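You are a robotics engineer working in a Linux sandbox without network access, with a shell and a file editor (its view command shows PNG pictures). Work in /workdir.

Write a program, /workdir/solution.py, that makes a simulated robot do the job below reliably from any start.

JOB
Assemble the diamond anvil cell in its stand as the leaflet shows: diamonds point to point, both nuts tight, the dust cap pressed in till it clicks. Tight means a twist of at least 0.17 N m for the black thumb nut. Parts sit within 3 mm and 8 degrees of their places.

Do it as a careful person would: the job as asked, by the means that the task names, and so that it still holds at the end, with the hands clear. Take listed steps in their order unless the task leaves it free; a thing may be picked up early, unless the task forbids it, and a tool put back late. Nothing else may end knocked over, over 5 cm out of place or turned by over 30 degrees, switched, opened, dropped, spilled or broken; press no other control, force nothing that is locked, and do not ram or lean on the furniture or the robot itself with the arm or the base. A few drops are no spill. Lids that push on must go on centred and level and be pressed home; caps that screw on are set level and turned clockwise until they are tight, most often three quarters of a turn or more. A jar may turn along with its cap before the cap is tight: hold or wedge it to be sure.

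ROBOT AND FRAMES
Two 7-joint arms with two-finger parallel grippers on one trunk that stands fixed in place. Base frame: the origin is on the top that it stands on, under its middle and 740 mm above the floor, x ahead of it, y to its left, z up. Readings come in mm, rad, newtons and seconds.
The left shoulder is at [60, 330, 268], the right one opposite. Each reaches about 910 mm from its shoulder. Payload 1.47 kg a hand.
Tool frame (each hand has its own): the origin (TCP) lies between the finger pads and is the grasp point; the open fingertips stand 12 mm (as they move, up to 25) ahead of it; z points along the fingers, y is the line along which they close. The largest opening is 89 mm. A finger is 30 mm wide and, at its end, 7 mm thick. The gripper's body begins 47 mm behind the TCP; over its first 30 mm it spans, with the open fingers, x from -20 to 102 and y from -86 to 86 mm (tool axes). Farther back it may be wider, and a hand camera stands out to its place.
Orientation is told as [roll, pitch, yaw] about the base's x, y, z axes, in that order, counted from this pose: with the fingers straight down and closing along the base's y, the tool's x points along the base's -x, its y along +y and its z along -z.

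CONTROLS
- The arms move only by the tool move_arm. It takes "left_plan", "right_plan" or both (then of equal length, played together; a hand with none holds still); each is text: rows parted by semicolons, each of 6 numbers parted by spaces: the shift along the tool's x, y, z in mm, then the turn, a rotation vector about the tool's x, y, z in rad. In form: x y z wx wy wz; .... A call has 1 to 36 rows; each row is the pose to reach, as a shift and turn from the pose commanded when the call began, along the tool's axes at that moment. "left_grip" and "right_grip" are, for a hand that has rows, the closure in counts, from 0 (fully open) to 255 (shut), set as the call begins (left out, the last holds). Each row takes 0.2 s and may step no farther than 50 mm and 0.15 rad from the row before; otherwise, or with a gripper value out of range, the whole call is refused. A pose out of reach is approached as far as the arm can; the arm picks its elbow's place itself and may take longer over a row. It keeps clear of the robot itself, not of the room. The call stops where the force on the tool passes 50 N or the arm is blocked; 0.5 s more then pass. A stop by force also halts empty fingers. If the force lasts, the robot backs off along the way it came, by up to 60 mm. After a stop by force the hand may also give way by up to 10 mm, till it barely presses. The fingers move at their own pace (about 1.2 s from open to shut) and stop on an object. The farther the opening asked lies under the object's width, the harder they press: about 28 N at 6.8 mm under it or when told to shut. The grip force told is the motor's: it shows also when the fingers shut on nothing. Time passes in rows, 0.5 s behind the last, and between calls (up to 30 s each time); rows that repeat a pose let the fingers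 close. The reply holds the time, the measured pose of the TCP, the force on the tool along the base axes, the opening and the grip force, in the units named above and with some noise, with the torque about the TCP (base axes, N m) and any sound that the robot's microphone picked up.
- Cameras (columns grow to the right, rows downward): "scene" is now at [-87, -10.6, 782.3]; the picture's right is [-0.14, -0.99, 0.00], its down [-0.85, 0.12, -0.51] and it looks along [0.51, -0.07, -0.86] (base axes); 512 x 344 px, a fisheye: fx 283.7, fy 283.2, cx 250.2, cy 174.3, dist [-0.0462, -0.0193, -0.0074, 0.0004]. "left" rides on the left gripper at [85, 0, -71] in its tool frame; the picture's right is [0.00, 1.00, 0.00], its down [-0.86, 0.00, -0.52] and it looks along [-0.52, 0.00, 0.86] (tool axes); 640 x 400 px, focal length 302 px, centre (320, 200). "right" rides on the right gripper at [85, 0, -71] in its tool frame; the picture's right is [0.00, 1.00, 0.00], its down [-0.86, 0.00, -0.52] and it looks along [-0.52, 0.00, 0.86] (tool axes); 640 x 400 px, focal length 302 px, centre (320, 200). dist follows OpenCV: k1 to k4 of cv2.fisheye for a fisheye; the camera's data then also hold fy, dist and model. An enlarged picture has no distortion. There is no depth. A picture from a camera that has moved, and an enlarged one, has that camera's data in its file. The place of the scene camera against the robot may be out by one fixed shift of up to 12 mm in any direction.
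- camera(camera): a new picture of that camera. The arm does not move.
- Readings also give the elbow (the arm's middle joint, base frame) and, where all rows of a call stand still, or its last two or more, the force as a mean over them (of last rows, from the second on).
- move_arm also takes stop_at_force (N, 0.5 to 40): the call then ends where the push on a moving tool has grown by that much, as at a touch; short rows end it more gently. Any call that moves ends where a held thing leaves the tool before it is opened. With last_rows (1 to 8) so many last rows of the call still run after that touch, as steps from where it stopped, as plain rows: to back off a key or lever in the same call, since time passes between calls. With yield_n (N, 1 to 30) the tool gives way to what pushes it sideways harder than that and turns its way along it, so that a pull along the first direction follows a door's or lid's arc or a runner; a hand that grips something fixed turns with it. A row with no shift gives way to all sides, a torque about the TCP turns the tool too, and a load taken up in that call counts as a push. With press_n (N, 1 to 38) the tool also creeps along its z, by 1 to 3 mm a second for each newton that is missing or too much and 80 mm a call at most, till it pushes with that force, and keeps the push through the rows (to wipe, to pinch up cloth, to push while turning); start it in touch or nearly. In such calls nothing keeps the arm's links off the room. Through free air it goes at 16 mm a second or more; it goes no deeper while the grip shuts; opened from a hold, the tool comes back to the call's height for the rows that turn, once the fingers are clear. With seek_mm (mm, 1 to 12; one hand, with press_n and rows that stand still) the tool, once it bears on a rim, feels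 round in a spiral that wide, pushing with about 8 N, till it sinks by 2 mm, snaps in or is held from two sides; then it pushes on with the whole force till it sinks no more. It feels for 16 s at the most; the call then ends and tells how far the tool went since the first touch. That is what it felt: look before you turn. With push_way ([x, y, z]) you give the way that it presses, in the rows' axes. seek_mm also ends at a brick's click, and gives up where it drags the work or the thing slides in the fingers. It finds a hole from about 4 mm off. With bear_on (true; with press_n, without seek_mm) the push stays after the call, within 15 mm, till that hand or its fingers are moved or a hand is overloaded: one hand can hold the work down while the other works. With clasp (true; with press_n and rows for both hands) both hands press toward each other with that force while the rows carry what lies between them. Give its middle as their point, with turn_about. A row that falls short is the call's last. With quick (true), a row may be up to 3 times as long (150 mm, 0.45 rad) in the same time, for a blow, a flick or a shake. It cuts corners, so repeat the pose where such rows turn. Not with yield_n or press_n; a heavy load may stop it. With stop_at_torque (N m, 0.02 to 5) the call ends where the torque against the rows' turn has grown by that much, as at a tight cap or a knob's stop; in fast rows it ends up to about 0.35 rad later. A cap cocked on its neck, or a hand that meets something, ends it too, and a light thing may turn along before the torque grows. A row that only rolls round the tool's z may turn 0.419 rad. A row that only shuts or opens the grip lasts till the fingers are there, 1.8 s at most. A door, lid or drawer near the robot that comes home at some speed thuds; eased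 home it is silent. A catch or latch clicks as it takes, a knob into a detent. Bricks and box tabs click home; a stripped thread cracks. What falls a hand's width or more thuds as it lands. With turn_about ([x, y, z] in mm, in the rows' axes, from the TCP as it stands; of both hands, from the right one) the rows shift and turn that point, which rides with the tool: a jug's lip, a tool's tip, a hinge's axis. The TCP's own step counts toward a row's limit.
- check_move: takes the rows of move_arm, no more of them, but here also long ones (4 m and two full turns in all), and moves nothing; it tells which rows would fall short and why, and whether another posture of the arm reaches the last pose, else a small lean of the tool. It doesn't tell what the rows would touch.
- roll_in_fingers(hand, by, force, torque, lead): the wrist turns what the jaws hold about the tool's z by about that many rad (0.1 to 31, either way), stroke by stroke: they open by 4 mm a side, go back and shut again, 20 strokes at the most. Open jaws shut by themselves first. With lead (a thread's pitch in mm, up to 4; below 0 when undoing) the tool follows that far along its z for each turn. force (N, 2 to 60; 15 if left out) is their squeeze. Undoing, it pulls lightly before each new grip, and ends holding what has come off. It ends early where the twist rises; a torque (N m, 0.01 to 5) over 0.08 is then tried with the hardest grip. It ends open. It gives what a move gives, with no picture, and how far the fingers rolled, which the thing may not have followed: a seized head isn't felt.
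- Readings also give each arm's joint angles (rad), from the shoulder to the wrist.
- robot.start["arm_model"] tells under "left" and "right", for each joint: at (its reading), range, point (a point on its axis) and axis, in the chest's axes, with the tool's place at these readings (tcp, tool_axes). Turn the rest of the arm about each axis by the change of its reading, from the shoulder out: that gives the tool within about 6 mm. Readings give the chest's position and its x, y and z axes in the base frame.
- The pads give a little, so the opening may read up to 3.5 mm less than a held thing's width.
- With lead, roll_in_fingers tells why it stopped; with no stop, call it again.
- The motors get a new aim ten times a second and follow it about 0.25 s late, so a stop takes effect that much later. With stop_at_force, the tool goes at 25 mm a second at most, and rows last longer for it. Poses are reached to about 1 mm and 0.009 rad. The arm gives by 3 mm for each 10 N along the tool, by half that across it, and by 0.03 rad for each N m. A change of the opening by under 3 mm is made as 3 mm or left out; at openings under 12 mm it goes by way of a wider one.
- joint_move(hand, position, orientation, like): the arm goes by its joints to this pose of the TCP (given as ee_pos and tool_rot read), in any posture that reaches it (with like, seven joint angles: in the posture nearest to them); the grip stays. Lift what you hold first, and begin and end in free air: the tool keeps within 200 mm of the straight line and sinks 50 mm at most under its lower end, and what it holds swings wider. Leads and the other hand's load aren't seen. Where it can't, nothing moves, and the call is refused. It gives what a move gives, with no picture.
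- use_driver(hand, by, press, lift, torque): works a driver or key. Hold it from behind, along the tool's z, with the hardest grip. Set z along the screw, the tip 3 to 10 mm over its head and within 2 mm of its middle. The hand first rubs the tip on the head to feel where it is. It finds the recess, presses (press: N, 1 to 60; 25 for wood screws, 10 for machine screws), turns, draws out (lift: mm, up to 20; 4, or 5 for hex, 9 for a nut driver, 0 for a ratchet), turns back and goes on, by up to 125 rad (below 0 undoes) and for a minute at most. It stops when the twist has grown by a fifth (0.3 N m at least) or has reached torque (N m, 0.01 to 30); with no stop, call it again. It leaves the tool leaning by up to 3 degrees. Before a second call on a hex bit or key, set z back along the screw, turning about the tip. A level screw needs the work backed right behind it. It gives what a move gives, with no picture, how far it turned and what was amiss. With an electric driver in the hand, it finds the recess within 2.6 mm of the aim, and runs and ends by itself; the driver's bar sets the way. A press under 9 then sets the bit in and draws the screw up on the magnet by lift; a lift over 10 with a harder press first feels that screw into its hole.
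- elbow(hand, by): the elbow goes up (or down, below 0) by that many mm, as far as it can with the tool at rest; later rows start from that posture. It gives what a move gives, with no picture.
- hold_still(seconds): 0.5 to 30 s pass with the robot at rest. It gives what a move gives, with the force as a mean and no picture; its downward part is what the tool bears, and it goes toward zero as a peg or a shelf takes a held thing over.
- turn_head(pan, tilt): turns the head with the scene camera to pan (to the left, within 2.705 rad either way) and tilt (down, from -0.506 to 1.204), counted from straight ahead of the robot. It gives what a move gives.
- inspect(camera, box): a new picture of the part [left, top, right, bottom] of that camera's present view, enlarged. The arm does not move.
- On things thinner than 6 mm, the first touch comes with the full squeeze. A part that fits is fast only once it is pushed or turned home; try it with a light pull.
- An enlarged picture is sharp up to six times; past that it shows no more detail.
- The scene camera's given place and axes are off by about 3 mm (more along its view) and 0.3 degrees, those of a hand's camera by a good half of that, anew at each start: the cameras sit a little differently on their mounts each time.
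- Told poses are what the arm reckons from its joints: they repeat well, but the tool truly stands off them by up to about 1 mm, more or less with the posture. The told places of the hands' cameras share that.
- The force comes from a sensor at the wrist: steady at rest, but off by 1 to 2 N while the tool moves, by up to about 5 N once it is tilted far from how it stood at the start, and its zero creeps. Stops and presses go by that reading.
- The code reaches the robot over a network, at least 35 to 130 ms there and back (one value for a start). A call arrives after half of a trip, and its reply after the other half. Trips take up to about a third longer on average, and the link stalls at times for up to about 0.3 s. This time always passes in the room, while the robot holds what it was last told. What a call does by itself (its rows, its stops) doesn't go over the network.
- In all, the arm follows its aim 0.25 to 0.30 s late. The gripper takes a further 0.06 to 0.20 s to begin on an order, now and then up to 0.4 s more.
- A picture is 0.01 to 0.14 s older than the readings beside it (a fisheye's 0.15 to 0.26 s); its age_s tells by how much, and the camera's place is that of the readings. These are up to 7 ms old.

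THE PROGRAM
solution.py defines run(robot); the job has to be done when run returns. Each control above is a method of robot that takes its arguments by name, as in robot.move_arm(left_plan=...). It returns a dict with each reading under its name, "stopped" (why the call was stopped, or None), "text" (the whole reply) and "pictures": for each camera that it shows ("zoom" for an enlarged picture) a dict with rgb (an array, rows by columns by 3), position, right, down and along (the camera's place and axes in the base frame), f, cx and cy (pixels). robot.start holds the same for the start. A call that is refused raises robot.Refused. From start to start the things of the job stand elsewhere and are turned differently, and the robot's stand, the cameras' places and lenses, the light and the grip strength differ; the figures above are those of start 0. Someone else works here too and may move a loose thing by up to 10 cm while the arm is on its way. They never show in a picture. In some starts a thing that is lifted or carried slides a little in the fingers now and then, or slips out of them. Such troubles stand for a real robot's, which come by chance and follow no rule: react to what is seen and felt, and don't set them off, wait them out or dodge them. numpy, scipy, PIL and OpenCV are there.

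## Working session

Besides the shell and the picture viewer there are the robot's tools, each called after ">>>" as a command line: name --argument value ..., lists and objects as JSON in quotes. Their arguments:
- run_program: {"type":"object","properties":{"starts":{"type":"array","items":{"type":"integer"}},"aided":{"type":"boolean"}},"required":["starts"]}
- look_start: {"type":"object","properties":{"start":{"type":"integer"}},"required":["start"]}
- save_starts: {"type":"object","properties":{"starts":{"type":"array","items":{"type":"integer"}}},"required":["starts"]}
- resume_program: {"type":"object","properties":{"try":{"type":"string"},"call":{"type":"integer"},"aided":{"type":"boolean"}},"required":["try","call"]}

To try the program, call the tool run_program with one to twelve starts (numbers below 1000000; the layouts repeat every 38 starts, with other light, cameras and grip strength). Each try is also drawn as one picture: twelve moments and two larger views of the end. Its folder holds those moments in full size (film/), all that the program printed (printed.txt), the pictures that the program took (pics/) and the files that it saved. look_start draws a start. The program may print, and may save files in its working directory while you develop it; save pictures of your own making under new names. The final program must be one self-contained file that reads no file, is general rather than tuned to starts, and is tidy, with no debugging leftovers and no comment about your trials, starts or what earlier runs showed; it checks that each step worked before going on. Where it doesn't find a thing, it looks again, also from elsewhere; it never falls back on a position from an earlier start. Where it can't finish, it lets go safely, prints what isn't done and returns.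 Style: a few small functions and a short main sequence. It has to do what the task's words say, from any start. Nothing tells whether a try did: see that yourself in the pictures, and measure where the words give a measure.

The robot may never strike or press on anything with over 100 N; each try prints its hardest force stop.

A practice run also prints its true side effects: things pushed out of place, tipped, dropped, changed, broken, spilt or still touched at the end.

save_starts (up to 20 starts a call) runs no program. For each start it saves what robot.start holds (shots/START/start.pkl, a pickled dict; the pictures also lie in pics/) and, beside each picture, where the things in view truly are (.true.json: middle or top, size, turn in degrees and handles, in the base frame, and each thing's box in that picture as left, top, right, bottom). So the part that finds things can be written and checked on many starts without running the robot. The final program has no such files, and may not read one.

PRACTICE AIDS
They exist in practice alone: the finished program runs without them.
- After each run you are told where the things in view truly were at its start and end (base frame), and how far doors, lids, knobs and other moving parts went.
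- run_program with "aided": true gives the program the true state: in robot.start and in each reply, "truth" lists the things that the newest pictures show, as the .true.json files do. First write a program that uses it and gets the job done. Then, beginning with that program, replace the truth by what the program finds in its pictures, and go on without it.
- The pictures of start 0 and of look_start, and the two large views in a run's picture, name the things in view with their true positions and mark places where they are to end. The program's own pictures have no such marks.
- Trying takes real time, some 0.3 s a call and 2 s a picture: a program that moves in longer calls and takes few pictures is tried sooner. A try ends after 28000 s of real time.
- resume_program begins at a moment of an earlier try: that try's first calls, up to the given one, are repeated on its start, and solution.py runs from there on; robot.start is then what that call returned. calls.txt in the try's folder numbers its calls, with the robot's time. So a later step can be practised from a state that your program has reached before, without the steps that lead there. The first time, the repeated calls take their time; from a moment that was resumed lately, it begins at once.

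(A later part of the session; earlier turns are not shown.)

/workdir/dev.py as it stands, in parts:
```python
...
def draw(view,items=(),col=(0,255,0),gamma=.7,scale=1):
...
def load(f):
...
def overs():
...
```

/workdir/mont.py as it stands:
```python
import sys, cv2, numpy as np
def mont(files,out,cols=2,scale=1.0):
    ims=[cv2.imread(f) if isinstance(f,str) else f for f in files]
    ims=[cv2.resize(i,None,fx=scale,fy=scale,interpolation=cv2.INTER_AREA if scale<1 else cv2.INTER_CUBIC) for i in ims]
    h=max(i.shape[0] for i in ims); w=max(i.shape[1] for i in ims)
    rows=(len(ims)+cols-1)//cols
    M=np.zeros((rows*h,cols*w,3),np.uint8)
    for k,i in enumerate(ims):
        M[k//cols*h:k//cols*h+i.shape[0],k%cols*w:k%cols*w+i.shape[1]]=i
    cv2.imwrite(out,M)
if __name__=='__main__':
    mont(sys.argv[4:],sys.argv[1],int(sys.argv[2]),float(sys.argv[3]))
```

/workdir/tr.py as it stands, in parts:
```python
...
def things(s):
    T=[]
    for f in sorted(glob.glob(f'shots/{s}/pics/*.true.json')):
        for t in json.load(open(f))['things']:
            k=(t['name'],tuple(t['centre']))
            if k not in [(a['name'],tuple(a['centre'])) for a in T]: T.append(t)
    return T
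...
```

```bash
cd /workdir && cat devlib.py dev.py x2.py x3.py
```

```text
import pickle
np.set_printoptions(precision=2, suppress=True, linewidth=170)
LOG=[]
class Spy:
    def __init__(s,robot): s.robot=robot; s.start=robot.start; s.Refused=robot.Refused; s.truth=robot.start.get('truth',[]); s.n=0
    def __getattr__(s,k):
        f=getattr(s.robot,k)
        def g(**kw):
            r=f(**kw); s.n+=1; s.last=r
            if r.get('pictures'): s.truth=r.get('truth',s.truth)
            return r
        return g
def keep(tag,views,**kw):
    LOG.append(tag); pickle.dump(dict(tag=tag,views=[dict(png=cv2.imencode('.png',v.rgb.astype('u1'))[1],clear=cv2.imencode('.png',v.clear)[1],f=v.f,middle=v.middle,told=v.told,camera=v.camera) for v in views],**kw),open('k_%03d_%s.pkl'%(len(LOG),tag.replace(' ','_')),'wb'))
def true(robot,word):
    return [t for t in robot.truth if word in t['name'] and 'size' in t]
import glob,pickle,time,sys
for _f in sorted(glob.glob('/workdir/src/[a-z]_*.py')): exec(compile(open(_f).read(),_f,'exec'))
from mont import mont
np.set_printoptions(precision=2,suppress=True,linewidth=160)
def draw(view,items=(),col=(0,255,0),gamma=.7,scale=1):
    im=(255*(view.rgb[:,:,::-1]/255)**gamma).astype('u1').copy()
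    im=cv2.resize(im,None,fx=scale,fy=scale,interpolation=cv2.INTER_CUBIC)
    for solid,T in items:
        E=view.edges(solid,T)
        if len(E):
          for p in view.project(apply(T,E))[:,1::2].reshape(-1,2):
            cv2.circle(im,tuple(np.round(((p+.5)*scale-.5)*16).astype(int)),10,col,-1,cv2.LINE_AA,4)
    return im
def load(f):
    d=pickle.load(open(f,'rb')); vs=[]
    for w in d['views']:
        v=View.__new__(View); v.__dict__.update(w); v.rgb=cv2.imdecode(w['png'],1).astype(np.float32); v.blockers=[]; vs.append(v)
        if 'clear' in w: v.clear=cv2.imdecode(w['clear'],0)
        else:
            v.clear=np.pad(np.ones(np.subtract(v.rgb.shape[:2], 8), np.uint8), 4)
            if 'over' in d['tag']:
                for s in SIDES: cv2.fillConvexPoly(v.clear,np.array([(320+s*a,b) for a,b in((122,248),(155,248),(290,400),(130,400),(105,320))],'i4'),0)
    d['views']=vs; d['file']=f
    return d
def loads(pattern): return [load(f) for f in sorted(glob.glob(pattern))]
def show(T): return '%s %s'%(T[:3,3],np.degrees(rotvec(T)))
def things(pattern='runs/015*'):
    M=pickle.load(open('mounts.pkl','rb')); out=[]
    for d in loads(pattern+'/k_*thing.pkl'):
        if len(d['views'])<2: continue
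        d['run']=d['file'].split('/')[1]; n=d['thing']['name']; d['kind']=n.split()[0 if 'platen' in n else -1]
        for v in d['views']: v.camera=v.told@M[d['run'],d['hand']][0]
        out.append(d)
    return out
def overs():
    D=loads('runs/015*/k_*over*'); M=pickle.load(open('mounts.pkl','rb')); out={}; W={}
    for l,r in zip(D[::2],D[1::2]):
        run=l['file'].split('/')[1]
        for d in (l,r):
            W[run,d['tag'][5:]]=w=np.median([v.plan(np.array([200,-50,0.]),100,4)[0] for v in d['views']],(0,1,2))
            for v in d['views']: v.camera=v.told@M[run,d['tag'][5:]][0]; v.white=w
        out[run]=(l['views']+r['views'],r['truth'])
    return out,W
def calibrate(A, T):
    views=[]; c=T[:3,3]+(0,0,20)
    for dy,dist,slant,pitch in [(-2.4,230,.3,0),(-1.6,290,.55,0),(-.8,230,.3,0),(0,260,.55,.5),(.8,290,.3,0),(1.6,250,.55,0),(2.4,230,.3,0)]:
        A.go(viewpoint(c,dist,A.outward(c)+dy,slant,pitch)); views.append(A.view(c,85))
    x=np.zeros(12); stiff=np.diag(1/np.square([20,20,.05,1e-4,1e-4,.2,3,3,3,.006,.006,.006]))
    for s in [*np.geomspace(3,.15,12),.12,.12]:
        for v in views: v.camera=v.told@pose(x[6:9],x[9:])
        rows,merit,ln=map(np.concatenate,zip(*[edge_equations(v,STAND,T,s) for v in views]))
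        step=np.linalg.solve(rows[:,:12].T@rows[:,:12]+stiff,rows[:,:12].T@rows[:,12]-stiff@x)
        T=nudged(T,step[:6]); x+=step
    A.mount=pose(x[6:9],x[9:]); A.stand=T; print(A.name,x[6:9],x[9:]*1000,T[:3,3])
def fingers(w): return Solid(blocks=[(0,s*(w/2+5),15,5,-40,tip(w)) for s in SIDES])
def show(T): return '%s %s'%(T[:3,3],np.degrees(rotvec(T)))
def look(A,solid,T,half,tag,n=2):
    c=T[:3,3]; views=[]
    for k in (-.6,.6)[:n]:
        A.go(viewpoint(c,230,A.outward(c)+k,.45)); views.append(A.view(c,half))
    if solid is DRILLED: T=search(solid,views,[l@T for l in leanings([0,.07,.14,.21],.07)],c,4,np.arange(-4,5.),1)[0][1]
    T,sc,sh=fit(solid,views,T,1.0); keep(tag,views,T=T); print(tag,'seen',show(T),'share %.2f'%sh)
    return T
def stack(robot,A):
    c=A.stand[:3,3]+(0,0,55); views=[]
    for k in (-.7,.7):
        A.go(viewpoint(c,270,A.outward(c)+k,.55,-.15)); views.append(A.view(c,75))
    keep('stack',views,stand=A.stand,truth=robot.truth)
    for t in robot.truth:
        if 'size' in t and apart(t['centre'],c)<45: print('   true',t['name'],np.array(t['centre']),t['yaw'],t['tilt'],t['size'])
def do(robot,A,tag,word,solid,width,tipz,seat,gyaw=None,pyaw=0,pick=lambda t:True,then=None):
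    t=[t for t in TR if word in t['name'] and pick(t)][0]; TR.remove(t)
    big=solid in(STUDDED,DRILLED)
    T=pose(t['centre'],(0,0,np.radians(t['yaw'])*big))@pose((0,0,-38 if solid is STUDDED else -6 if big else 0))
    if t['tilt']>170: T=T@pose(turn=(PI,0,0))
    T=look(A,solid,T,65 if big else 45 if solid is PIN else 28,tag)
    if T[2,2]<0: U=T@pose(turn=(PI,0,0))
    else: U=T
    if not big: U=pose(U[:3,3])
    o=A.outward(T[:3,3])
    yaw=wrap(o-heading(U[:3,0]),PI) if big else 0
    yaw=(o-heading(U[:3,0])-yaw) if big else (o if gyaw is None else gyaw)
    G=U@tool((0,0,tipz+tip(width)),yaw)
    A.go(along(G,-110),along(G,-25),opening=width+12)
    if A.feel(G,6): print('  stopped going down',A.pose[:3,3]-G[:3,3],A.reply['stopped'])
    A.grip(0); held=inv(A.pose)@T; print('  width',A.opening,A.reply[A.name+'_grasp_force'],A.reply[A.name+'_force'],'told',show(inv(G)@A.pose))
    A.go(along(G,-20),stride=10); A.go(moved_to(G,(*G[:2,3],150))); print('  lifted',A.opening,A.reply[A.name+'_force'])
    S=A.stand@pose(seat); o=A.outward(S[:3,3]); y=heading(S[:3,0])+pyaw; y=o+wrap(y-o,PI)
    P=tool(S[:3,3]+(0,0,tipz+tip(width)),y)
    A.go(moved_to(P,(*P[:2,3],150)))
    v=A.view(apply(A.pose@held,(0,0,0)),60 if big else 35 if solid is PIN else 20); v.blockers=[(fingers(width),A.pose)]
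    H,sc,sh=fit(solid,[v],A.pose@held,.7,(2,.5,2,.05,.05,.05)); keep(tag+' held',[v],T=H,hand=A.pose,held=held,width=width)
    print('  in hand',(inv(A.pose)@H)[:3,3]-held[:3,3],np.degrees(rotvec(inv(A.pose)@H@inv(held))),'share %.2f'%sh)
    drop={STUDDED:20,ROCKER:15,ANVIL:15,GASKET:18,PIN:25,DRILLED:40,SPRING:28,NUT:20,CAP:18}[solid]
    A.go(along(P,-drop))
    hit=A.feel(along(P,8),4); print('  hit',hit,'off',A.pose[:3,3]-P[:3,3],A.reply[A.name+'_force'],A.reply['text'][-200:] if 'sound' in A.reply['text'] else '')
    if then: then(A)
    else:
        A.play([A.aim]*3,press_n=10); print('  pressed',A.pose[:3,3]-P[:3,3],A.reply[A.name+'_force'],A.reply['stopped'],[ (k,v) for k,v in A.reply.items() if not k.startswith(('left','right','truth','pict','text','chest','head'))])
    A.grip(width+9); A.go(moved_to(A.aim,(*P[:2,3],150)))
    stack(robot,A)
def run(robot):
    global TR
    robot=Spy(robot)
    L,R=Arm(robot,'left'),Arm(robot,'right')
    t=true(robot,'stand')[0]; T0=pose((*t['centre'][:2],0),(0,0,np.radians(t['yaw'])))
    home={A:tool((300,330*A.side,260),PI) for A in (L,R)}
    L.go(tool((330,130,260),PI)); L.view(); TR=true(robot,'platen'); L.go(home[L])
    R.go(tool((360,-240,280),PI)); R.view(); TR+=[t for t in true(robot,'') if 'platen' not in t['name']]; R.go(home[R])
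    TR=[t for t in TR if 'board' not in t['name']]
    calibrate(R,T0); R.go(home[R]); calibrate(L,T0)
    do(robot,L,'studded','studded',STUDDED,48,5,(0,0,17)); L.go(home[L])
    do(robot,R,'rocker','rocker',ROCKER,22,-.5,(0,0,31))
    do(robot,R,'anvil1','anvil',ANVIL,16,-1,(0,0,41.5),pick=lambda t:t['tilt']<90)
    do(robot,R,'gasket','gasket',GASKET,24,-3,(0,0,51))
    do(robot,R,'anvil2','anvil',ANVIL,16,0,(0,0,60))
    do(robot,R,'pin1','pin',PIN,8,20,(16.5,16.5,49),pyaw=PI/4)
    do(robot,R,'pin2','pin',PIN,8,20,(-16.5,-16.5,49),pyaw=PI/4); R.go(home[R])
    do(robot,L,'drilled','drilled',DRILLED,48,3,(0,0,64)); L.go(home[L])
    do(robot,R,'spring1','spring',SPRING,15.6,-1,(34,0,80))
    do(robot,R,'spring2','spring',SPRING,15.6,-1,(-34,0,80))
    def screw(A):
        for k in range(3):
            r=A.read(robot.roll_in_fingers(hand=A.name,by=31,lead=1,torque=.3)); print(r['text'])
            break
    do(robot,R,'nut1','nut',NUT,25,0,(34,0,99),then=screw)
    do(robot,R,'nut2','nut',NUT,25,0,(-34,0,99),then=screw)
def run(robot):
    robot=Spy(robot)
    L,R=Arm(robot,'left'),Arm(robot,'right'); TT={}
    def add():
        for t in robot.truth:
            if 'size' in t: TT[(t['name'],tuple(t['centre']))]=t
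    home={L:tool((330,330,280),PI),R:tool((330,-500,320),PI)}
    add(); R.go(home[R]); V=[]
    for G in (tool((400,110,300),PI,.2),tool((290,60,300),PI),tool((260,10,300),PI/2)): L.go(G); V.append(L.view()); add()
    keep('over left',V); L.go(home[L]); V=[]
    for G in (tool((420,-260,300),PI,.2),tool((290,-240,300),PI),tool((260,-170,300),-PI/2)): R.go(G); V.append(R.view()); add()
    keep('over right',V,truth=list(TT.values()))
    t=[t for t in TT.values() if 'stand' in t['name']][0]; c=np.array([*t['centre'][:2],25.])
    for A in (R,L):
        V=[]
        for dy,dist,slant,pitch in [(-2.6,210,.3,0),(-1.75,320,.55,0),(-.9,210,.5,0),(0,320,.25,0),(.9,210,.3,0),(1.75,320,.55,0),(2.6,210,.5,0)]:
            A.go(viewpoint(c,dist,A.outward(c)+dy,slant,pitch)); V.append(A.view(c,62))
        keep('cal '+A.name,V,thing=t)
        for (name,p),u in sorted(TT.items(),key=lambda a:a[0][1][1]):
            if any(w in name for w in('leaflet','board','basket','stand')) or ('platen' in name)!=(A is L): continue
            p=np.array(p); V=[]
            for k in (-.8,.8):
                for slant,pitch,kk in ((.5,0,k),(.3,-.3,k),(.3,-.45,k*.7)):
                    G=viewpoint(p,240,A.outward(p)+kk,slant,pitch)
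                    if A.can(G): A.go(G); V.append(A.view(p,60 if 'platen' in name else 35 if 'pin' in name else 26)); break
                if pitch: print(name,p,pitch,len(V))
            keep('thing',V,thing=u,hand=A.name)
        A.go(home[A])
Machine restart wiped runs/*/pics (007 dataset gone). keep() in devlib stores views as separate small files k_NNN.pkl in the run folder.
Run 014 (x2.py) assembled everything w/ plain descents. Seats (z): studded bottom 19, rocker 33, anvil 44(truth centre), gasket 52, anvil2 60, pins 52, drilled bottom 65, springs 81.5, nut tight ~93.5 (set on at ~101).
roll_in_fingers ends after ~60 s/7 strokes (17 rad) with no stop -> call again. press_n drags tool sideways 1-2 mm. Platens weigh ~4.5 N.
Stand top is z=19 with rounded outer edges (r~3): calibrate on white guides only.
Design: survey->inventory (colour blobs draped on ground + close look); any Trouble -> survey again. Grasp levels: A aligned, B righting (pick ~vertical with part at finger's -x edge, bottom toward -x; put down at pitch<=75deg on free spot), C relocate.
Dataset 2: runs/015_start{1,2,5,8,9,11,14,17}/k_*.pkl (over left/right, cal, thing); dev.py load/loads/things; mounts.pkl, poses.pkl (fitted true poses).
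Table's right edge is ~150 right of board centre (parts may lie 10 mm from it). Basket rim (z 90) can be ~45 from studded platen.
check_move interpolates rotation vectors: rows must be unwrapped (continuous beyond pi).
```

```bash
cd /workdir && ls runs shots pics v | head -150; cat tr.py; cat t12.py; cat t13.py; ls runs/014_start15 | head -80
```

```text
pics:

runs:
002_start1
003_start0
004_start0
005_start1
005_start2
006_start0
007_start0
007_start1
007_start11
007_start17
007_start2
007_start3
007_start5
007_start8
008_start0
009_start0
010_start0
011_start0
012_start15
012_start16
013_start15
014_start15
015_start1
015_start11
015_start14
015_start17
015_start2
015_start5
015_start8
015_start9

shots:
0
1
10
11
12
13
14
15
16
17
18
19
2
3
4
5
6
7
8
9

v:
a.png
b.png
o0
o1
import json,glob,pickle
def things(s):
    T=[]
    for f in sorted(glob.glob(f'shots/{s}/pics/*.true.json')):
        for t in json.load(open(f))['things']:
            k=(t['name'],tuple(t['centre']))
            if k not in [(a['name'],tuple(a['centre'])) for a in T]: T.append(t)
    return T
if __name__=='__main__':
  for s in range(20):
    st=pickle.load(open(f'shots/{s}/start.pkl','rb'))
    print('==',s,st['left_ee_pos'],st['right_ee_pos'],st['chest position'],st['head pan, tilt'] if 'head pan, tilt' in st else '', st['pictures']['scene']['position'])
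    out=[]
    for t in sorted(things(s),key=lambda t:t['name']):
        if 'size' in t and t['name'] not in ('sponge',): out.append(f"{t['name'].split()[-2][:4]}.{t['name'].split()[-1][:4]} {[int(x) for x in t['centre']]} y{t['yaw']:.0f} t{t['tilt']}" if ' ' in t['name'] else t['name'])
    print('; '.join(out))
from dev import *
O,W=overs(); P=pickle.load(open('poses.pkl','rb'))
S={'rocker':ROCKER,'anvil':ANVIL,'ring':GASKET,'stack':SPRING,'nut':NUT,'cap':CAP,'studded':STUDDED,'drilled':DRILLED}; rng=np.random.default_rng(0); t0=time.time(); n=0
for d in things()[int(sys.argv[1])::2]:
    if d['kind'] not in S: continue
    s=S[d['kind']]; V=d['views']; T=P[d['file']]; n+=1
    for v in V: v.white=W[d['run'],d['hand']]
    c=T[:3,3]+rng.uniform(-5,5,3); m=find_part(s,V,c,9); dot=m.pose[:3,2]@T[:3,2]; ang=np.degrees(np.arccos(min(1,abs(dot) if s in EITHER_WAY_UP else dot)))
    others=[find_part(o,V,c,9) for g in ((ANVIL,SPRING,NUT),PLATENS) if s in g for o in g if o is not s]
    msg=' '.join('%s %.0f/%.2f'%(KINDS[o.solid].name,o.score,o.share) for o in others if convincing(o,V) and o.solid not in PLATENS)
    if s in (ROCKER,ANVIL,NUT,CAP):
        f=best(fit(s,V,along(T,z)@FLIP,.6) for z in (0,2.5,4.5))
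        if f.score>m.score-12: msg+=' FLIP %.0f'%f.score
    ref=fit(s,V,T,.3).score
    if ref>m.score+15: msg+=' REF %.0f'%ref
    if ang>3 or norm(m.pose[:3,3]-T[:3,3])>.7 or not convincing(m,V) or msg or m.share<.55: print(d['run'][9:],d['kind'],d['thing']['tilt'],'ang %.0f'%ang,m.pose[:3,3]-T[:3,3],'%.0f/%.2f'%m[2:],convincing(m,V),msg)
print(n,time.time()-t0)
from dev import *
O,W=overs(); P=pickle.load(open('poses.pkl','rb')); ims=[]
S={'rocker':ROCKER,'anvil':ANVIL,'ring':GASKET,'stack':SPRING,'nut':NUT,'cap':CAP}
for d in things():
    if (d['run'][9:],d['kind'],d['thing']['tilt']) not in (('17','nut',53),('8','anvil',90),('14','rocker',36)): continue
    s=S[d['kind']]; V=d['views']; T=P[d['file']]; f=best(fit(s,V,along(T,z)@FLIP,.6) for z in (0,2.5,4.5)); print(d['kind'],show(T),fit(s,V,T,.3)[2:],show(f.pose),f[2:],d['thing']['centre'])
    ims+=[draw(v,it,gamma=.5)[60:340,180:460] for it in ([],[(s,T)]) for v in V]+[draw(V[0],[(s,f.pose)],gamma=.5)[60:340,180:460]]
mont(ims,'v/a.png',5)
calls.txt
film
film.png
k_001_studded.pkl
k_002_studded_held.pkl
k_003_stack.pkl
k_004_rocker.pkl
k_005_rocker_held.pkl
k_006_stack.pkl
k_007_anvil1.pkl
k_008_anvil1_held.pkl
k_009_stack.pkl
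k_010_gasket.pkl
k_011_gasket_held.pkl
k_012_stack.pkl
k_013_anvil2.pkl
k_014_anvil2_held.pkl
k_015_stack.pkl
k_016_pin1.pkl
k_017_pin1_held.pkl
k_018_stack.pkl
k_019_pin2.pkl
k_020_pin2_held.pkl
k_021_stack.pkl
k_022_drilled.pkl
k_023_drilled_held.pkl
k_024_stack.pkl
k_025_spring1.pkl
k_026_spring1_held.pkl
k_027_stack.pkl
k_028_spring2.pkl
k_029_spring2_held.pkl
k_030_stack.pkl
k_031_nut1.pkl
k_032_nut1_held.pkl
k_033_stack.pkl
k_034_nut2.pkl
k_035_nut2_held.pkl
k_036_stack.pkl
pics
printed.txt
solution.py
```

View /workdir/start0/pics/000_scene.png

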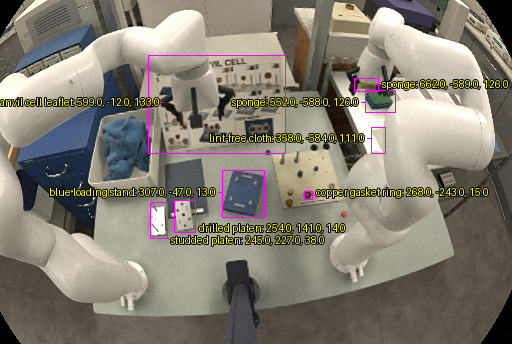

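```bash
cd /workdir && python3 - <<'E'
from tr import things
for s in range(20):
    out=[]
    T=[t for t in things(s) if 'size' in t and not any(w in t['name'] for w in ('sponge','cloth','leaflet','basket','board'))]
    for t in sorted(T,key=lambda t:t['name']):
        n=t['name'].split()[0 if 'platen' in t['name'] else -1]
        if t['tilt']>2 and not (n=='anvil' and t['tilt']>177 and t['centre'][2]>17) or t['centre'][0]<160: out.append(f"{n} {[int(x) for x in t['centre']]} t{t['tilt']}")
    print(s,len(T),'; '.join(out))
E
python3 - <<'E'
import glob,pickle
for f in sorted(glob.glob('/workdir/runs/015*/k_*over_right*')):
    d=pickle.load(open(f,'rb')); print(f.split('/')[-2], '; '.join(f"{t['name'].split()[0 if 'platen' in t['name'] else -1]} {[int(x) for x in t['centre']]} t{t['tilt']}" for t in sorted(d['truth'],key=lambda t:t['name']) if not any(w in t['name'] for w in ('sponge','cloth','leaflet','basket','board','pin','stand'))))
E
sed -n 1,200p runs/014_start15/printed.txt | tail -50
```

```text
0 12 nut [444, -359, 9] t11; nut [444, -313, 9] t12; drilled [254, 141, 14] t10
1 12 nut [406, -107, 8] t180; stack [428, -231, 7] t90; drilled [208, 127, 12] t11
2 10 stack [363, -294, 5] t180; rocker [150, -150, 11] t37; ring [156, -210, 15] t0; drilled [177, 176, 12] t7
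3 12 nut [371, -121, 10] t48; stack [412, -288, 9] t47; drilled [188, 115, 14] t9
4 9 nut [374, -278, 9] t11; drilled [188, 37, 14] t9
5 12 nut [386, -409, 9] t12; nut [400, -360, 12] t90; stack [389, -316, 9] t44
6 12 stack [464, -264, 7] t90; stack [396, -136, 5] t180
7 10 nut [439, -330, 9] t11; ring [229, -164, 13] t38
8 11 stack [366, -388, 7] t90; anvil [287, -167, 8] t90
9 6 drilled [204, 21, 13] t18
10 12 nut [406, -354, 9] t12; ring [189, -280, 11] t27; drilled [216, 209, 13] t8
11 10 nut [365, -323, 12] t62; nut [364, -273, 11] t57; rocker [143, -156, 6] t0
12 13 stack [434, -304, 7] t90; ring [206, -121, 11] t23; drilled [191, 181, 14] t10
13 9 nut [363, -393, 9] t12; stack [330, -209, 8] t43
14 12 stack [385, -253, 9] t41; rocker [166, -323, 10] t36; ring [178, -231, 11] t23; drilled [197, -27, 13] t9
15 9 drilled [268, 191, 13] t8
16 10 
17 11 nut [389, -393, 11] t53; stack [421, -319, 7] t90; anvil [337, -160, 8] t163; drilled [226, 173, 11] t8
18 12 nut [330, -435, 11] t52; ring [214, -224, 11] t22; drilled [165, -37, 11] t11
19 10 nut [280, -276, 16] t3; stack [373, -336, 7] t90
015_start1 nut [382, -262, 16] t0; nut [406, -107, 8] t180; stack [321, -350, 5] t0; stack [428, -231, 7] t90; rocker [244, -205, 14] t0; ring [207, -127, 7] t0; anvil [326, -166, 16] t0; anvil [326, -214, 18] t180; drilled [208, 127, 12] t11; cap [222, -334, 17] t0; studded [377, 152, 46] t0
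015_start11 nut [365, -323, 12] t62; nut [364, -273, 11] t57; stack [371, -371, 5] t0; stack [313, -326, 13] t0; rocker [143, -156, 6] t0; ring [236, -279, 15] t0; anvil [212, -155, 8] t0; anvil [263, -237, 18] t180; drilled [166, 151, 14] t0; cap [200, -401, 9] t0; studded [313, 135, 46] t0
015_start14 nut [333, -378, 16] t0; nut [435, -446, 8] t0; stack [385, -253, 9] t41; stack [360, -430, 13] t0; rocker [166, -323, 10] t36; ring [178, -231, 11] t23; anvil [282, -324, 18] t180; anvil [237, -301, 16] t0; drilled [197, -27, 13] t9; cap [221, -368, 17] t0; studded [363, 34, 46] t0
015_start17 nut [376, -309, 16] t0; nut [389, -393, 11] t53; stack [421, -319, 7] t90; stack [428, -228, 5] t0; rocker [211, -196, 10] t32; ring [263, -249, 15] t0; anvil [337, -160, 8] t163; anvil [323, -257, 18] t180; drilled [226, 173, 11] t8; cap [240, -399, 9] t90; studded [386, 89, 46] t0
015_start2 nut [349, -369, 8] t0; nut [281, -338, 16] t0; stack [363, -294, 5] t180; stack [236, -356, 13] t0; rocker [150, -150, 11] t37; ring [156, -210, 15] t0; anvil [240, -171, 16] t0; anvil [257, -235, 18] t180; drilled [177, 176, 12] t7; cap [76, -255, 9] t0; studded [275, 156, 46] t0
015_start5 nut [386, -409, 9] t12; nut [400, -360, 12] t90; stack [389, -316, 9] t44; stack [294, -410, 13] t0; rocker [256, -280, 14] t0; ring [300, -343, 15] t0; anvil [294, -257, 16] t0; anvil [291, -305, 18] t180; drilled [220, 55, 14] t0; cap [134, -384, 9] t0; studded [366, 75, 46] t0
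015_start8 nut [351, -296, 16] t0; nut [325, -355, 16] t0; stack [366, -388, 7] t90; stack [319, -171, 5] t0; rocker [159, -283, 10] t29; ring [188, -213, 15] t0; anvil [287, -167, 8] t90; anvil [279, -254, 18] t180; drilled [212, 129, 14] t0; cap [189, -390, 9] t90; studded [366, 147, 46] t0
015_start9 nut [361, -285, 16] t0; nut [283, -353, 16] t0; stack [361, -429, 5] t0; stack [236, -404, 13] t0; rocker [224, -203, 10] t34; ring [271, -240, 15] t0; anvil [280, -203, 8] t0; anvil [271, -292, 18] t180; drilled [204, 21, 13] t18; cap [191, -352, 17] t0; studded [199, 151, 46] t0
right_joint angles: [0.824, -0.096, -0.056, 2.471, -0.003, 0.759, 2.466]
right_elbow: [78.0, -314.0, 564.9]
chest position: [-0.0, -0.1, 268.0]
chest axes: [[1.0, 0.0, 0.0], [0.0, 1.0, 0.0], [0.0, 0.0, 1.0]]
head pan, tilt: [-0.112, 1.035]
fingers rolled: 17.279
strokes: 7
   true blue loading stand [310. -52.  13.] -6.0 0 [140.0, 100.0, 25.0]
   true brass rocker [309. -52.  33.] -16.0 0 [22.0, 22.0, 12.0]
   true diamond anvil [309. -52.  44.] -47.0 0 [16.0, 16.0, 16.0]
   true studded platen [310. -52.  57.] 174.0 0 [90.0, 48.0, 76.0]
   true drilled platen [309. -52.  71.] 174.0 0 [90.0, 48.0, 12.0]
   true diamond anvil [309. -52.  60.] 63.0 180 [16.0, 16.0, 16.0]
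   true copper gasket ring [309. -52.  52.] -159.0 0 [24.0, 24.0, 14.0]
   true guide pin [328. -38.  52.] 99.0 0 [8.0, 8.0, 60.0]
   true blue spring stack [344. -56.  82.] -10.0 0 [16.0, 15.0, 9.0]
   true guide pin [291. -66.  52.] 113.0 0 [8.0, 8.0, 60.0]
   true blue spring stack [275. -48.  82.] -101.0 0 [16.0, 15.0, 9.0]
   true black thumb nut [343. -56.  97.] 52.0 0 [25.0, 25.0, 15.0]
nut2 seen [ 378.74 -352.65   15.33] [ 0.48 -0.5   0.59] share 0.58
  width 24.8 27.4 [1.2, 0.1, 0.3] told [-0.07 -0.35 -0.87] [ 0.23 -0.   -0.08]
  lifted 24.8 [0.4, 0.2, -0.7]
  in hand [-0.57 -0.12  0.13] [-0.39 -0.49  0.  ] share 0.63
  hit True off [ 0.33 -0.4   1.88] [1.0, -0.6, 0.5] 
t: 555.4
left_ee_pos: [300.1, 330.1, 258.6]
left_tool_rot: [0.0, 0.0, 3.14]
left_force: [-0.1, -0.7, -0.7]
left_mean force: [0.03, -0.64, -0.63]
left_ft_torque: [0.11, -0.03, 0.0]
left_gripper_width: 58.0
left_grasp_force: 0.1
left_joint angles: [0.646, -0.974, -0.452, 2.615, -0.374, 1.459, 0.421]
left_elbow: [-99.0, 478.0, 472.0]
right_ee_pos: [276.1, -48.1, 122.9]
right_tool_rot: [0.014, -0.002, 0.593]
right_force: [0.5, 0.3, -0.2]
right_mean force: [0.44, -0.21, -0.07]
right_ft_torque: [-0.04, 0.08, -0.01]
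right_gripper_width: 37.6
right_grasp_force: 0.0
right_joint angles: [-0.14, -0.433, 1.052, 2.583, 0.525, 0.848, 3.054]
right_elbow: [-32.0, -271.0, 544.9]
chest position: [-0.0, -0.1, 268.0]
chest axes: [[1.0, 0.0, 0.0], [0.0, 1.0, 0.0], [0.0, 0.0, 1.0]]
head pan, tilt: [-0.112, 1.035]
fingers rolled: 18.151
strokes: 7
   true blue loading stand [310. -52.  13.] -6.0 0 [140.0, 100.0, 25.0]
   true brass rocker [309. -52.  33.] -15.0 0 [22.0, 22.0, 12.0]
```

```bash
cd /workdir && grep -v "^   true" runs/014_start15/printed.txt | cut -c1-220 | head -90; head -30 runs/014_start15/calls.txt | cut -c1-200
```

```text
right [ 2.44  0.16 -4.24] [ 2.05 -1.8   1.9 ] [309.76 -51.14  -0.59]
left [-3.07 -1.04  0.37] [ 3.04  3.63 -3.35] [309.03 -51.71  -0.04]
studded seen [381.93 119.17   8.85] [ 0.08  0.07 91.82] share 0.92
  width 48.0 27.5 [-0.9, 0.8, 0.4] told [ 0.18 -0.22 -0.22] [-0.07  0.01  0.03]
  lifted 48.0 [0.2, 0.0, -4.2]
  in hand [-0.29 -0.77  0.69] [0.14 0.08 0.1 ] share 0.70
  hit True off [ 0.46 -0.29  3.21] [-0.5, 1.1, -1.4] 
  pressed [ 0.76 -0.59  3.11] [-3.0, 4.3, 7.7] None [('stopped', None), ('t', 87.9)]
rocker seen [ 188.15 -154.15    5.54] [-0.06 -0.03  0.32] share 0.75
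  stopped going down [-0.15  0.25  2.06] stopped in row 7 (right hand): the force on the tool changed by as much as was asked; the commanded pose now lies on the row's line, as far along as the tool got
  width 21.6 27.7 [0.9, -0.8, 2.4] told [ 0.32 -0.17 -2.86] [-0.17  0.23  0.14]
  lifted 21.6 [0.0, -0.3, 0.0]
  in hand [-0.32 -0.27 -0.7 ] [0.14 0.43 0.  ] share 0.73
  hit True off [-0.37  0.45  8.29] [0.1, -0.1, 0.1] 
  pressed [0.53 0.55 4.79] [-1.6, -3.5, 10.2] None [('stopped', None), ('t', 121.1)]
anvil1 seen [ 279.52 -217.46   14.51] [0.01 0.42 0.04] share 0.77
  width 16.0 28.0 [0.1, 0.2, 0.4] told [-0.07 -0.55  0.11] [-0.   -0.11 -0.34]
  lifted 16.0 [0.3, 0.1, -0.3]
  in hand [-0.2  -0.23  0.38] [-0.31  0.18 -0.  ] share 0.85
  hit True off [0.23 0.25 1.39] [0.0, -0.3, 1.4] 
  pressed [0.43 0.55 1.29] [-0.9, -1.5, 7.3] None [('stopped', None), ('t', 150.0)]
gasket seen [ 232.26 -247.83   14.88] [ 0.21 -0.08  0.24] share 0.73
  width 24.0 28.1 [-0.1, 0.0, 0.2] told [ 0.5  -0.02  0.48] [-0.11 -0.    0.09]
  lifted 24.0 [0.3, 0.0, 0.1]
  in hand [-0.31  0.54  0.63] [ 0.24 -0.28 -0.  ] share 0.80
  hit True off [-0.17 -0.55  0.99] [0.5, -0.4, 1.3] 
  pressed [0.73 0.85 0.69] [-0.2, -1.6, 8.9] None [('stopped', None), ('t', 180.7)]
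anvil2 seen [ 314.43 -230.61   19.03] [-179.96   -0.     -0.24] share 0.68
  width 16.0 27.7 [0.0, -0.3, 0.5] told [0.7  0.05 0.13] [-0.11 -0.    0.22]
  lifted 16.0 [0.5, -0.1, 0.2]
  in hand [-0.17  0.27  0.97] [-0.25 -0.18  0.  ] share 0.74
  hit True off [ 0.53 -0.55  2.09] [-0.1, -0.1, 1.1] 
  pressed [0.83 1.05 1.49] [-0.3, -2.3, 11.0] None [('stopped', None), ('t', 209.7)]
pin1 seen [ 370.43 -183.68   37.35] [-0.09  0.4  -0.01] share 0.75
  width 8.0 27.9 [0.2, -0.3, 0.3] told [ 0.14 -0.13  0.45] [-0.11  0.29 -0.06]
  lifted 8.0 [-0.2, -0.2, -0.2]
  in hand [ 1.19  0.06 -0.47] [-0.27  0.42 -0.  ] share 0.55
  hit True off [0.25 0.72 2.59] [0.1, 0.1, 1.0] 
  pressed [1.85 2.02 2.49] [0.4, -0.8, 11.2] None [('stopped', None), ('t', 238.7)]
pin2 seen [ 370.33 -231.25   38.02] [ 0.04  0.17 -0.09] share 0.78
  width 7.6 28.1 [-0.3, 0.2, 0.3] told [ 0.43 -0.13  0.12] [ 0.12 -0.4   0.14]
  lifted 7.6 [-0.4, -0.3, -0.2]
  in hand [ 0.27  0.18 -0.41] [-0.68 -0.4   0.  ] share 0.57
  hit True off [ 0.61 -0.02  3.08] [0.0, 0.1, 0.4] 
  pressed [1.81 1.78 2.78] [0.9, -0.5, 8.9] None [('stopped', None), ('t', 268.3)]
drilled seen [267.66 190.71   7.16] [-6.71  4.29 65.02] share 0.97
  width 48.0 28.1 [-1.2, 2.0, 1.0] told [ 0.34 -0.1   0.11] [0.01 0.1  0.12]
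  lifted 48.0 [-0.9, 0.7, -5.0]
  in hand [-0.32 -0.31 -0.15] [ 0.14 -0.19  0.09] share 0.85
  hit True off [0.35 0.01 1.91] [0.1, 0.6, -2.8] 
  pressed [ 1.15 -0.79  1.61] [-1.0, 3.2, 8.0] None [('stopped', None), ('t', 305.9)]
spring1 seen [ 400.69 -278.74   11.65] [ 0.1   0.89 -0.33] share 0.69
  width 15.2 27.9 [-0.2, 0.1, -0.1] told [0.38 0.22 0.45] [0.4  0.23 0.04]
  lifted 15.2 [0.1, 0.0, -0.3]
  in hand [-0.12  0.48 -0.02] [-0.34  0.43 -0.01] share 0.83
  hit True off [ 0.72  0.   -1.31] [0.1, -0.1, 0.9] 
  pressed [ 0.62  0.1  -2.71] [-1.0, -5.4, 12.7] None [('stopped', None), ('t', 339.4)]
spring2 seen [ 338.89 -335.15   11.28] [0.06 0.89 0.16] share 0.72
  width 15.6 27.8 [0.1, -0.1, 0.1] told [-0.29  0.16  0.08] [-0.11 -0.    0.01]
  lifted 15.6 [0.1, -0.1, -0.2]
  in hand [ 0.02  0.3  -0.39] [-0.05  0.23 -0.  ] share 0.75
  hit True off [ 0.43  0.1  17.58] [0.3, 0.2, 0.2] 
  pressed [ 0.03 -0.1  10.18] [-2.2, -0.3, 0.3] None [('stopped', None), ('t', 369.0)]
nut1 seen [ 351.8  -293.08   15.64] [1.07 0.95 0.62] share 0.66
  width 24.8 27.8 [0.1, 0.1, 0.2] told [ 0.27  0.26 -0.26] [-0.11  0.11  0.02]
  lifted 24.8 [0.1, 0.3, -0.4]
  in hand [-0.34  0.55  0.65] [-0.97  0.97  0.  ] share 0.82
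  hit True off [-0.18 -0.69  1.79] [-0.2, 0.1, 1.2] 
t: 459.9
left_ee_pos: [300.1, 330.1, 258.6]
left_tool_rot: [0.0, 0.0, 3.14]
left_force: [-0.2, -0.4, -0.7]
left_mean force: [-0.05, -0.45, -0.65]
left_ft_torque: [0.07, -0.04, 0.0]
left_gripper_width: 58.0
left_grasp_force: 0.0
left_joint angles: [0.648, -0.976, -0.454, 2.615, -0.374, 1.459, 0.422]
left_elbow: [-98.1, 479.0, 472.0]
right_ee_pos: [343.7, -55.5, 125.2]
right_tool_rot: [-0.002, -0.007, 1.447]
right_force: [0.4, 0.2, -0.1]
right_mean force: [0.52, 0.35, -0.15]
right_ft_torque: [-0.02, 0.07, -0.01]
right_gripper_width: 38.0
right_grasp_force: 0.0
right_joint angles: [0.824, -0.096, -0.056, 2.471, -0.003, 0.759, 2.466]
right_elbow: [78.0, -314.0, 564.9]
chest position: [-0.0, -0.1, 268.0]
chest axes: [[1.0, 0.0, 0.0], [0.0, 1.0, 0.0], [0.0, 0.0, 1.0]]
head pan, tilt: [-0.112, 1.035]
1 5.0 s move_arm
2 6.4 s move_arm
3 6.5 s camera
4 8.5 s move_arm
5 13.6 s move_arm
6 15.0 s move_arm
7 15.0 s camera
8 16.4 s move_arm
9 19.9 s move_arm
10 19.9 s inspect
11 22.2 s move_arm
12 22.2 s inspect
13 24.4 s move_arm
14 24.5 s inspect
15 26.9 s move_arm
16 27.0 s inspect
17 29.4 s move_arm
18 29.5 s inspect
19 31.7 s move_arm
20 31.8 s inspect
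21 34.0 s move_arm
22 34.0 s inspect
23 39.2 s move_arm
24 40.6 s move_arm
25 45.7 s move_arm
26 47.5 s move_arm
27 47.5 s inspect
28 49.8 s move_arm
29 49.9 s inspect
30 52.1 s move_arm
```

```bash
cd /workdir && export OMP_NUM_THREADS=1 OPENBLAS_NUM_THREADS=1 && cat mont.py && python3 - <<'E'
from dev import *
O,W=overs()
V,truth=O['015_start17']
mont([draw(v) for v in V],'v/a.png',3)
E
```

```text
import sys, cv2, numpy as np
def mont(files,out,cols=2,scale=1.0):
    ims=[cv2.imread(f) if isinstance(f,str) else f for f in files]
    ims=[cv2.resize(i,None,fx=scale,fy=scale,interpolation=cv2.INTER_AREA if scale<1 else cv2.INTER_CUBIC) for i in ims]
    h=max(i.shape[0] for i in ims); w=max(i.shape[1] for i in ims)
    rows=(len(ims)+cols-1)//cols
    M=np.zeros((rows*h,cols*w,3),np.uint8)
    for k,i in enumerate(ims):
        M[k//cols*h:k//cols*h+i.shape[0],k%cols*w:k%cols*w+i.shape[1]]=i
    cv2.imwrite(out,M)
if __name__=='__main__':
    mont(sys.argv[4:],sys.argv[1],int(sys.argv[2]),float(sys.argv[3]))
```

View /workdir/v/a.png

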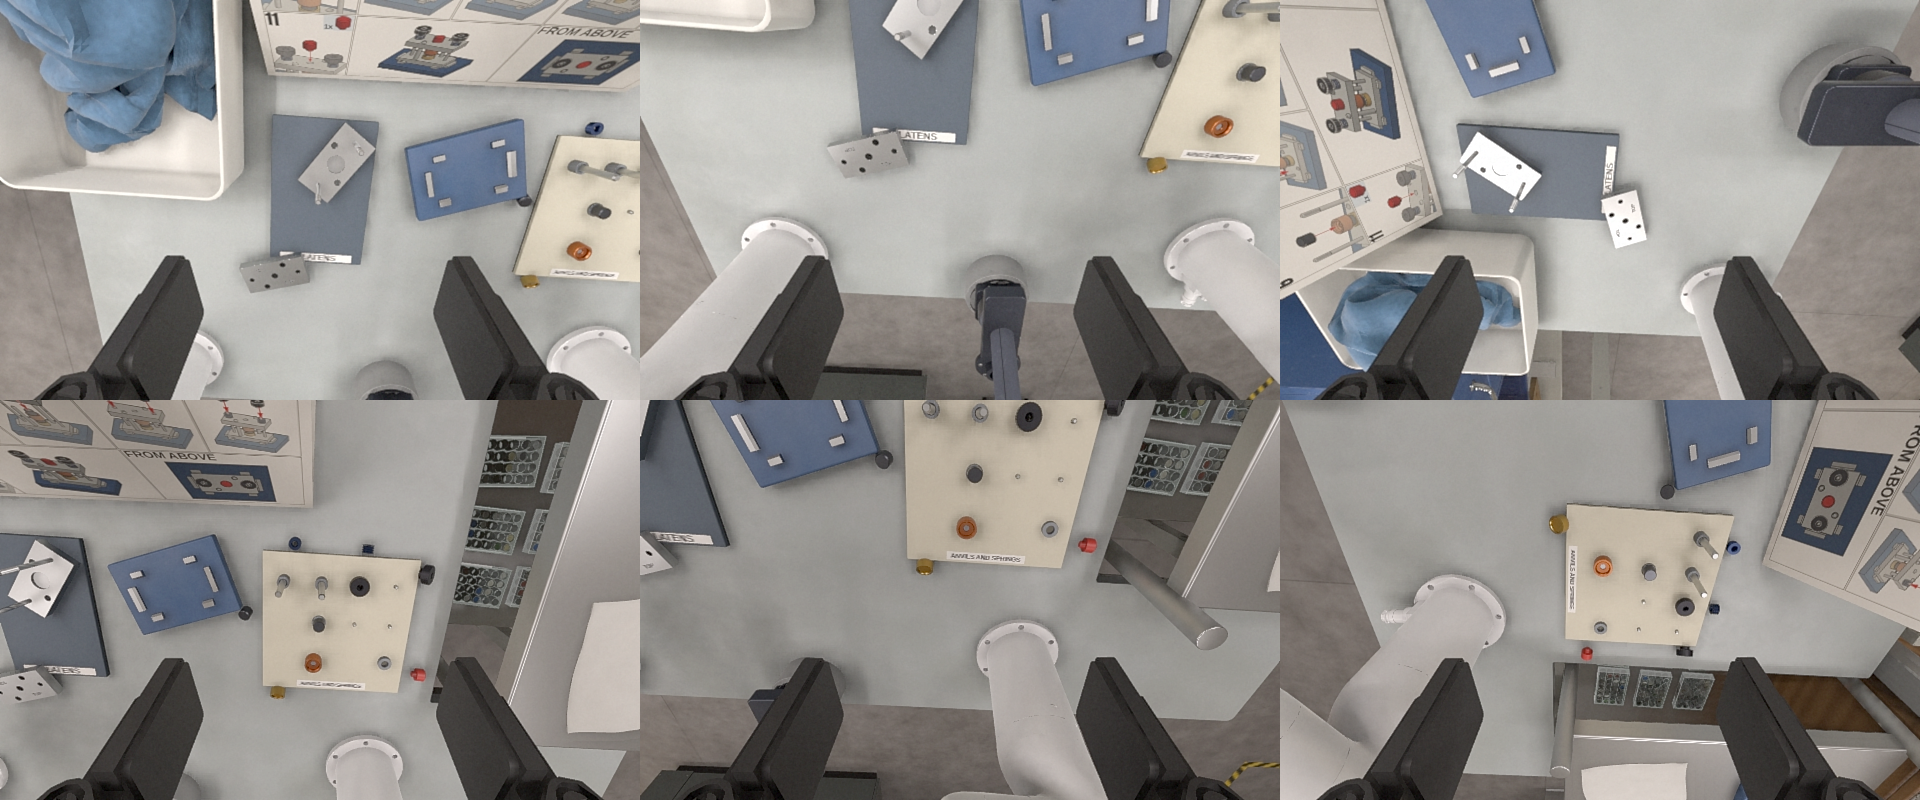

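```bash
cd /workdir && python3 - <<'E'
import pickle,numpy as np
st=pickle.load(open('shots/0/start.pkl','rb'))
m=st['arm_model']['right']
print(m.keys() if isinstance(m,dict) else type(m))
for k,v in m.items():
    if isinstance(v,list) and isinstance(v[0],dict):
        for j in v: print(j)
    else: print(k,v)
print([k for k in st])
E
ls runs/00[89]_start0/film runs/01[01]_start0/film | head -70
```

```text
dict_keys(['at', 'range', 'point', 'axis', 'slides', 'tcp', 'tool_axes'])
at [-1.16274, -0.2878, 0.80111, 2.13593, 0.21921, 1.21649, 2.68187]
range [[-3.05433, 3.05433], [-2.02458, 2.05949], [-3.05433, 3.05433], [-0.05236, 3.15905], [-3.05433, 3.05433], [-1.65806, 3.10669], [-3.05433, 3.05433]]
point [[60.0, -330.0, 0.0], [60.0, -330.0, 0.0], [27.0, -253.7, 281.0], [75.5, -270.9, 291.4], [394.4, -410.0, 243.6], [394.4, -410.0, 243.6], [462.5, -443.7, 146.6]]
axis [[0.0, 0.0, 1.0], [0.9179, 0.3968, 0.0], [-0.1126, 0.2605, 0.9589], [0.3656, 0.9082, -0.2038], [0.8406, -0.4162, -0.3467], [0.4438, 0.8961, 0.0002], [0.0004, 0.0, -1.0]]
slides [False, False, False, False, False, False, False]
tcp [462.6, -443.7, -3.2]
tool_axes [[-1.0, 0.0001, -0.0004], [0.0001, 1.0, 0.0], [0.0004, 0.0, -1.0]]
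['stopped', 'text', 't', 'left_ee_pos', 'left_tool_rot', 'left_force', 'left_ft_torque', 'left_gripper_width', 'left_grasp_force', 'left_joint angles', 'left_elbow', 'right_ee_pos', 'right_tool_rot', 'right_force', 'right_ft_torque', 'right_gripper_width', 'right_grasp_force', 'right_joint angles', 'right_elbow', 'chest position', 'chest axes', 'head pan, tilt', 'pictures', 'arm_model']ls: cannot access 'runs/00[89]_start0/film': No such file or directory
ls: cannot access 'runs/01[01]_start0/film': No such file or directory
```

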